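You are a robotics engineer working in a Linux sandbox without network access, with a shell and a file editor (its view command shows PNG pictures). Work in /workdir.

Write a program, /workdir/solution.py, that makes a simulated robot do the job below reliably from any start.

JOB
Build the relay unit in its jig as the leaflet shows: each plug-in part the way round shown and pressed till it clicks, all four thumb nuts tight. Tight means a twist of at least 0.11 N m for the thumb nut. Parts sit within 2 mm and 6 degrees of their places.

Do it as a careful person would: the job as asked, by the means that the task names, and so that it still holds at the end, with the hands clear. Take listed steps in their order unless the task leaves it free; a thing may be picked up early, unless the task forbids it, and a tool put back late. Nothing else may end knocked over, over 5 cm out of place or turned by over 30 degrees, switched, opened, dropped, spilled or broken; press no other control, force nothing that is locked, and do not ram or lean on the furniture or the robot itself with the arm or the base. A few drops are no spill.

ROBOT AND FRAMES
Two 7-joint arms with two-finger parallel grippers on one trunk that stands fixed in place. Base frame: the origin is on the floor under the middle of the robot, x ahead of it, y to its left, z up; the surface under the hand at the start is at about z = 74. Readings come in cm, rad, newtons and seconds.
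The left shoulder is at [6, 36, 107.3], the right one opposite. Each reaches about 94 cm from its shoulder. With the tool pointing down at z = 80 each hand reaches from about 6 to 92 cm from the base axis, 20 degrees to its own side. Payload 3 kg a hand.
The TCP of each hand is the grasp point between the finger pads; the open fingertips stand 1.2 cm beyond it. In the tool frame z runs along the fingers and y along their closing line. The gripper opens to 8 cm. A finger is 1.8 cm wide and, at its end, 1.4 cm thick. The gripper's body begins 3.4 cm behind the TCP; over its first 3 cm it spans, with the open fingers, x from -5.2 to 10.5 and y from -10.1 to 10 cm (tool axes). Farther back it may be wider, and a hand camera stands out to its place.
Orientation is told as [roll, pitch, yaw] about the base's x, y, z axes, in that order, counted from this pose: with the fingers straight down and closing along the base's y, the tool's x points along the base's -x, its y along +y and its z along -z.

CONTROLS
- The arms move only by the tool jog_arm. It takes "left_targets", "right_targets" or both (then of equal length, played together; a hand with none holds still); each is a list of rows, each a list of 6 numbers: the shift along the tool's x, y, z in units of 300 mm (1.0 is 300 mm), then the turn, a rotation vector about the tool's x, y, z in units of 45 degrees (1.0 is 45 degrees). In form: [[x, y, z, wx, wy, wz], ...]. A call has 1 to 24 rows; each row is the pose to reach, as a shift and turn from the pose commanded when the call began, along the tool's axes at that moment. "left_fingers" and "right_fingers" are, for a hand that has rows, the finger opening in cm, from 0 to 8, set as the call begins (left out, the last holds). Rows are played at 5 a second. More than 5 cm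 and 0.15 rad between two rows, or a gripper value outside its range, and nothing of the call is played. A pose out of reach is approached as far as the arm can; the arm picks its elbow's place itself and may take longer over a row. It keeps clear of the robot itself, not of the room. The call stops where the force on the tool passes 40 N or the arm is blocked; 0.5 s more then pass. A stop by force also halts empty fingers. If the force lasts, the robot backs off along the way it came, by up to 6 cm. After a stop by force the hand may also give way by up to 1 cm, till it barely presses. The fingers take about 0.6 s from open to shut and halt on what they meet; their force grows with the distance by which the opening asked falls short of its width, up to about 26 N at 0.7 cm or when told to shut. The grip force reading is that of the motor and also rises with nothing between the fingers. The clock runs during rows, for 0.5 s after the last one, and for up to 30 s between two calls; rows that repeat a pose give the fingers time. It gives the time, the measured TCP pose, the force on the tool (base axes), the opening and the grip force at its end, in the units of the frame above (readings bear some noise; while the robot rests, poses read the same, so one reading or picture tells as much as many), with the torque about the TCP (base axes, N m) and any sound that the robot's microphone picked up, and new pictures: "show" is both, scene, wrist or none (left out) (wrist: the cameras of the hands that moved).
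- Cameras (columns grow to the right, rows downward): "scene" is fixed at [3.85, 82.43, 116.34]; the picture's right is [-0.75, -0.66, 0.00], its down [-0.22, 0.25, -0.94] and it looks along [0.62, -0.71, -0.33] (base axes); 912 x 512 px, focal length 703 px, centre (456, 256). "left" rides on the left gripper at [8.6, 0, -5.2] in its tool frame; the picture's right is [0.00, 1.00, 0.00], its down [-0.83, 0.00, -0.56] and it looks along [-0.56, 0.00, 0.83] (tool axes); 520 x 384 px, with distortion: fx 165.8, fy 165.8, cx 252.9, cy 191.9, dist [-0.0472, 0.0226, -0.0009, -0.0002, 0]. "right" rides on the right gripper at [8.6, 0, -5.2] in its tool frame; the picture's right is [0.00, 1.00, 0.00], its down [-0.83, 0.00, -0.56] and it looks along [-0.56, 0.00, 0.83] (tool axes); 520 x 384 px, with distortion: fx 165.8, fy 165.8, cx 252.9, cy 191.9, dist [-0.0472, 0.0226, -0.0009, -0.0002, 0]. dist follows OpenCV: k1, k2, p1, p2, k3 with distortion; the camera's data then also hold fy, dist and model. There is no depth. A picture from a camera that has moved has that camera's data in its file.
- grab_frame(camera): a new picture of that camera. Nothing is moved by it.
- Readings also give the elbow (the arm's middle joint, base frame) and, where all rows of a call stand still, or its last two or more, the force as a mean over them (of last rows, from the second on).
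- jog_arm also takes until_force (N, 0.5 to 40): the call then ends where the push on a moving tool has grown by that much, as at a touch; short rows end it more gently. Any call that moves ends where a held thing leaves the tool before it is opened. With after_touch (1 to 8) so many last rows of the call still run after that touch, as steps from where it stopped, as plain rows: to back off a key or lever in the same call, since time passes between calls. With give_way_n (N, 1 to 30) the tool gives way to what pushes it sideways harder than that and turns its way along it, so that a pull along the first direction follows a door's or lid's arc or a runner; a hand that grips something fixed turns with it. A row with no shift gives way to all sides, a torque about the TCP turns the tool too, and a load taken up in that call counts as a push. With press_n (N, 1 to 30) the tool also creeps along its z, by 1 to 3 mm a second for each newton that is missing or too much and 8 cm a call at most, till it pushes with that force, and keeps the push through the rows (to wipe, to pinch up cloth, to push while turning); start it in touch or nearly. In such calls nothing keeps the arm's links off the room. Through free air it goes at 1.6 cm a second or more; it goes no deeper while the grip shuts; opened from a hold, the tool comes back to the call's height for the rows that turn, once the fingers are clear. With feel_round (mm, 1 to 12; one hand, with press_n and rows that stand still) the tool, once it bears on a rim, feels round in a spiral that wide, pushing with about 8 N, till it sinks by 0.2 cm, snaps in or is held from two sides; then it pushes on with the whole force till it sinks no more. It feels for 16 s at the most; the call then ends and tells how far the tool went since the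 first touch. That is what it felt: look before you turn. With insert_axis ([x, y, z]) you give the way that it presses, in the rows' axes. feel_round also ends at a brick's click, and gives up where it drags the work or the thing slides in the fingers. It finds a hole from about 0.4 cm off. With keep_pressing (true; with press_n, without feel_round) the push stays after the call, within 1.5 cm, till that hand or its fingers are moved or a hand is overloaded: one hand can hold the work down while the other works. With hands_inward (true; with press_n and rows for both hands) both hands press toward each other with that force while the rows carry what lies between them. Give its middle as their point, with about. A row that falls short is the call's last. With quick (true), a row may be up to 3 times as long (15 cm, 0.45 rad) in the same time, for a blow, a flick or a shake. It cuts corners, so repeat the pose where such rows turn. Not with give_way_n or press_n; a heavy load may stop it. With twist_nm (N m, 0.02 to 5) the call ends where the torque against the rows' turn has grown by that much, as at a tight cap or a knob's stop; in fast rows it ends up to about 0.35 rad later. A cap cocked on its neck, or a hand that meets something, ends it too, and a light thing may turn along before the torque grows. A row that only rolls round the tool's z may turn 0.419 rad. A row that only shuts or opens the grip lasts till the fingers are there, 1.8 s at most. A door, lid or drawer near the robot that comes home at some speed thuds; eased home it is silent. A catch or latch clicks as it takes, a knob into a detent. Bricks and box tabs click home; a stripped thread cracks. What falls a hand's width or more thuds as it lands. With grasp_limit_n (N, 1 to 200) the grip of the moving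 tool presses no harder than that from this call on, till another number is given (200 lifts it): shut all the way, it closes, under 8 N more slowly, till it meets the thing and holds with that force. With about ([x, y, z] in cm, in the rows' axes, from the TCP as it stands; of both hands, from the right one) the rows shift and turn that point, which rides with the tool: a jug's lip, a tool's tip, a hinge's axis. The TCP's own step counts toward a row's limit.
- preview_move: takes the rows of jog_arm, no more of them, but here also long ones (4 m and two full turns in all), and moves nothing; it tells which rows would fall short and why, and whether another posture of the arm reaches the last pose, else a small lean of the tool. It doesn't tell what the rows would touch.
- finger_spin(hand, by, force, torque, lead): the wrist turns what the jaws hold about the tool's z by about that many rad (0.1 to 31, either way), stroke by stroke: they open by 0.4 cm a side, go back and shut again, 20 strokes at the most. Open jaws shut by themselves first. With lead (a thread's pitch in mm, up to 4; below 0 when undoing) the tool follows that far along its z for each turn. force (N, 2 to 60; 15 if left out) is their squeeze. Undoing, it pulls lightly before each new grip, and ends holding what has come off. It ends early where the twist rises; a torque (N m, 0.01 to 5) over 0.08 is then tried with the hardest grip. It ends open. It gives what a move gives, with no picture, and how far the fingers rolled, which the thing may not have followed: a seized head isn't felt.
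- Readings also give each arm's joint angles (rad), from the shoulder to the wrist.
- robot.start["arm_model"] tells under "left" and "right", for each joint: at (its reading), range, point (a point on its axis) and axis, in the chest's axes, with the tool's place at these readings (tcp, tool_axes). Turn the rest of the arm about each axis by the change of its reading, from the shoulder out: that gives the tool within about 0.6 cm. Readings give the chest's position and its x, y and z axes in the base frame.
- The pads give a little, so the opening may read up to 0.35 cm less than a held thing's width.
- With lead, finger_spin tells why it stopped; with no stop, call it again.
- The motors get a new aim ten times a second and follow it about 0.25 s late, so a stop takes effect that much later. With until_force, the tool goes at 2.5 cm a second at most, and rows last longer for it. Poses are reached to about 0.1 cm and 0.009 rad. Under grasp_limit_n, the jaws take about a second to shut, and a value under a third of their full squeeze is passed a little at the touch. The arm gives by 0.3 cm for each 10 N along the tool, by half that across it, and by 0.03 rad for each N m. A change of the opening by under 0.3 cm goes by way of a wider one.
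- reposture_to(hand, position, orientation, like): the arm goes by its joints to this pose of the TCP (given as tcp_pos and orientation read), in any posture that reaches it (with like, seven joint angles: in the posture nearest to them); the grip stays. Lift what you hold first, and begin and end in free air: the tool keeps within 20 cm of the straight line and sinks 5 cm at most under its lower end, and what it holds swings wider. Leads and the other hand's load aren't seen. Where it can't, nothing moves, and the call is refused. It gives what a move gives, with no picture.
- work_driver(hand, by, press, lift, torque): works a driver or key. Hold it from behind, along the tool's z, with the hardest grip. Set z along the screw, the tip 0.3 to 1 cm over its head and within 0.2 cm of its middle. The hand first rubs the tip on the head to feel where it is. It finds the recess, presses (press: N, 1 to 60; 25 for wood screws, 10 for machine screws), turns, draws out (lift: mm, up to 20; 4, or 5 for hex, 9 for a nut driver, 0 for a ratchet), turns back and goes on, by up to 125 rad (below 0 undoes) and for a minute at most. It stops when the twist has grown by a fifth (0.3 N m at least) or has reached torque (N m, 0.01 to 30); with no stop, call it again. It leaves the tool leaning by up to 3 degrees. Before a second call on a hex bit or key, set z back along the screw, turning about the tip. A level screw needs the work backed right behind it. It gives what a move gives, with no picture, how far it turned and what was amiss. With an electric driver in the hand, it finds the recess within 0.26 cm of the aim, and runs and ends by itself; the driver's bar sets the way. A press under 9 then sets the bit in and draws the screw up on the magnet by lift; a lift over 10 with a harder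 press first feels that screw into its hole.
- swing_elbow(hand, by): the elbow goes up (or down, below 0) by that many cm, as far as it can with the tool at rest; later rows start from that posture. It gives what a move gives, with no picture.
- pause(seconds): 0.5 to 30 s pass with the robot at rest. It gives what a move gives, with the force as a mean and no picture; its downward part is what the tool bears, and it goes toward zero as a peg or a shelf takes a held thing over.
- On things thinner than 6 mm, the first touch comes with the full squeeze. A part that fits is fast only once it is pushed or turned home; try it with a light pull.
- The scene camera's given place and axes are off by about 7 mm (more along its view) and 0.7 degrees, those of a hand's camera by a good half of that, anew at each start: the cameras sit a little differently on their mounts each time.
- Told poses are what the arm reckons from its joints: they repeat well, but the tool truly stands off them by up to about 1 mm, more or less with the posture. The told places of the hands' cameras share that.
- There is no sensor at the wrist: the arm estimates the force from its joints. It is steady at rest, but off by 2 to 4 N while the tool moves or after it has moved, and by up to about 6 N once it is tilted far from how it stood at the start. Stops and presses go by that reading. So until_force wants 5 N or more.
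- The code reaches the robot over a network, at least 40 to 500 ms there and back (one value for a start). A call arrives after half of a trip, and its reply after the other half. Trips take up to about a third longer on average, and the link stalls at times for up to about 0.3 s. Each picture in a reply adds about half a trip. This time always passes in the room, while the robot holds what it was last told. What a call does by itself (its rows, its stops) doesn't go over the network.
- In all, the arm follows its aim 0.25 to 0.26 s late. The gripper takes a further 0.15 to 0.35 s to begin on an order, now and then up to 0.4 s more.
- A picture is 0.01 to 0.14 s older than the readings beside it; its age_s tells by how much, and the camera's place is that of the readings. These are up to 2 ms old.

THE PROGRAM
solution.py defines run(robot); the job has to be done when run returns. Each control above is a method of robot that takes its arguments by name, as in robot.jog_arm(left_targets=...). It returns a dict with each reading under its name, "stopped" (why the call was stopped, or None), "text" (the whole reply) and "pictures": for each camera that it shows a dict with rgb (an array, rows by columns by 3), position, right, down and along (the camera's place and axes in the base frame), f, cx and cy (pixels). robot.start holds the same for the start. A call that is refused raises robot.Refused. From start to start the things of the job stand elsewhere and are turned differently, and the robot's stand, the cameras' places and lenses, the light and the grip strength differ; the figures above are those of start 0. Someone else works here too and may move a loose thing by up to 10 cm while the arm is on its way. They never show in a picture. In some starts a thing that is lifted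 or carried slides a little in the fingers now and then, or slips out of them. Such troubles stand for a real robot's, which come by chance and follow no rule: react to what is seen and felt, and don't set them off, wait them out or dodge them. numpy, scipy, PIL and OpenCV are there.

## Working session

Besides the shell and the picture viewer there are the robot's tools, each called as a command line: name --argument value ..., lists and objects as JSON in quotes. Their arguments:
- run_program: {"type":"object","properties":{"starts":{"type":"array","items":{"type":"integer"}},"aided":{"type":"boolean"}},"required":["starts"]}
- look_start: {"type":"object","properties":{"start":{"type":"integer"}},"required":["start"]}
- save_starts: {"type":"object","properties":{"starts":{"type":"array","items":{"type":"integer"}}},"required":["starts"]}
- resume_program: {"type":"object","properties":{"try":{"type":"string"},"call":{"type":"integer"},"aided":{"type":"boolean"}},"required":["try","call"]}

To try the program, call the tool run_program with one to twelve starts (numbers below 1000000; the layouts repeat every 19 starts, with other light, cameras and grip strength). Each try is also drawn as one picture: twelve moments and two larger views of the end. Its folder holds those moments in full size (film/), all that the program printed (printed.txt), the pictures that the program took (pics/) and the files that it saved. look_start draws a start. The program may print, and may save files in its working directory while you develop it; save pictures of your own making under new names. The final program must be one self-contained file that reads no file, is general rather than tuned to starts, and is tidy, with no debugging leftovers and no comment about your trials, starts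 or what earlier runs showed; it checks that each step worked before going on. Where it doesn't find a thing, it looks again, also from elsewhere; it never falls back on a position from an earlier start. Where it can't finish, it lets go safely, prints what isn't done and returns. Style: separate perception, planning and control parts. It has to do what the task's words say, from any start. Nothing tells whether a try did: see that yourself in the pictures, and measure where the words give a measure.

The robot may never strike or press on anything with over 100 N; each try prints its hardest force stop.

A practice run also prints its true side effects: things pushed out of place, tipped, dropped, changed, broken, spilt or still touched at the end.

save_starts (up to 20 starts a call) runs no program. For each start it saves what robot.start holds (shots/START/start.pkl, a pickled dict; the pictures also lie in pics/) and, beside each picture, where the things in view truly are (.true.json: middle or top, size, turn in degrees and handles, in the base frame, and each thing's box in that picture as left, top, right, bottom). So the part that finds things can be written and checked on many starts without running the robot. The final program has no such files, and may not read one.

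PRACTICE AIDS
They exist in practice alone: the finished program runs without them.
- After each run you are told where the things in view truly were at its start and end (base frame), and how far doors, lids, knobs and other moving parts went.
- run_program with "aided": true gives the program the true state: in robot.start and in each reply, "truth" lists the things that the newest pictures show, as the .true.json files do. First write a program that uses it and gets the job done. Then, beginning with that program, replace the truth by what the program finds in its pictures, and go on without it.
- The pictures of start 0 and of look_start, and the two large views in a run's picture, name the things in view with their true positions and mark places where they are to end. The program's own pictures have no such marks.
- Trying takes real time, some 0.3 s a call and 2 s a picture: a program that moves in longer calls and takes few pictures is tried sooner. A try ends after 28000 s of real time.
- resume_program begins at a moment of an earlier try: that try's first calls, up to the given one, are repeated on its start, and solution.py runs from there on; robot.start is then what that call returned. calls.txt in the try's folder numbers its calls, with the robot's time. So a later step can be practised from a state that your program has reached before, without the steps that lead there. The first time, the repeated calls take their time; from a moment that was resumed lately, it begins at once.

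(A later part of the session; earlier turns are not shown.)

View /tmp/a.png

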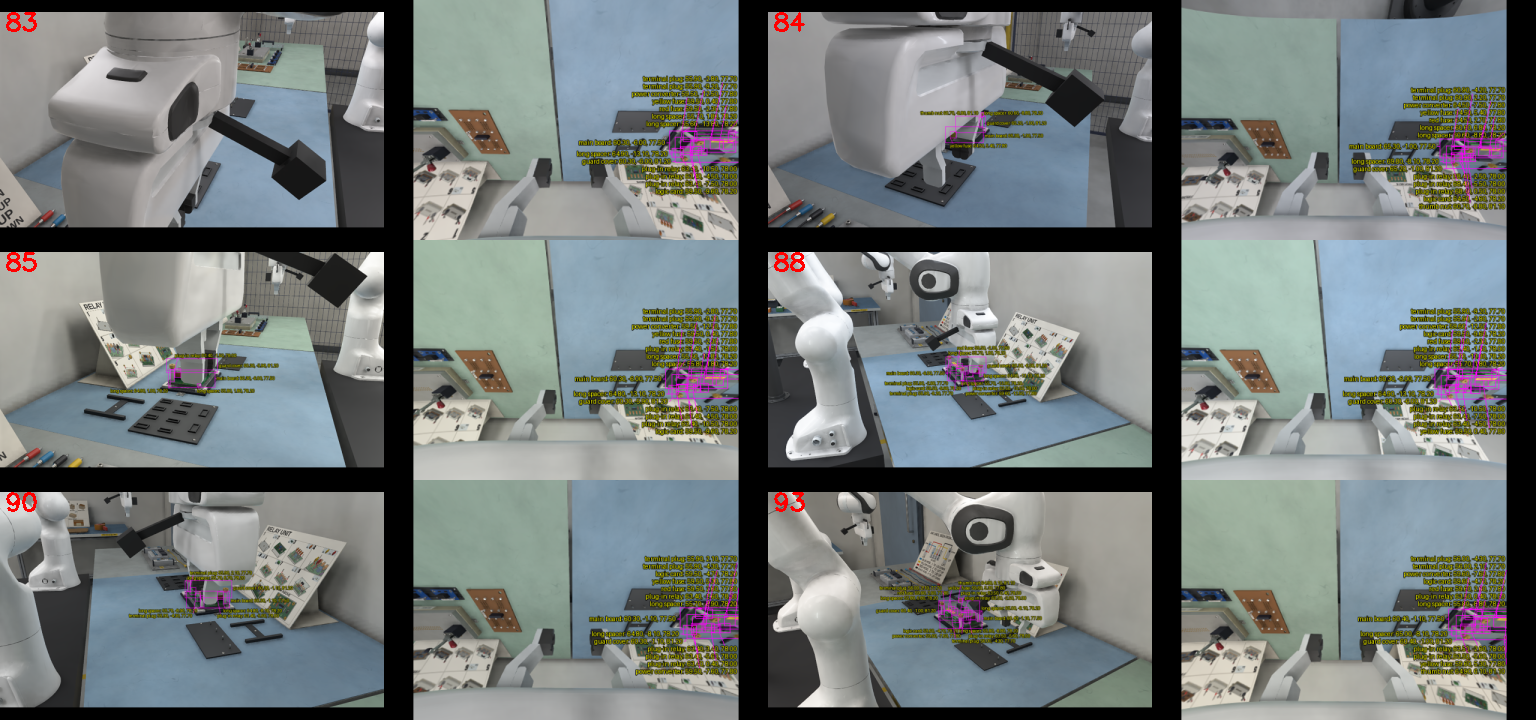

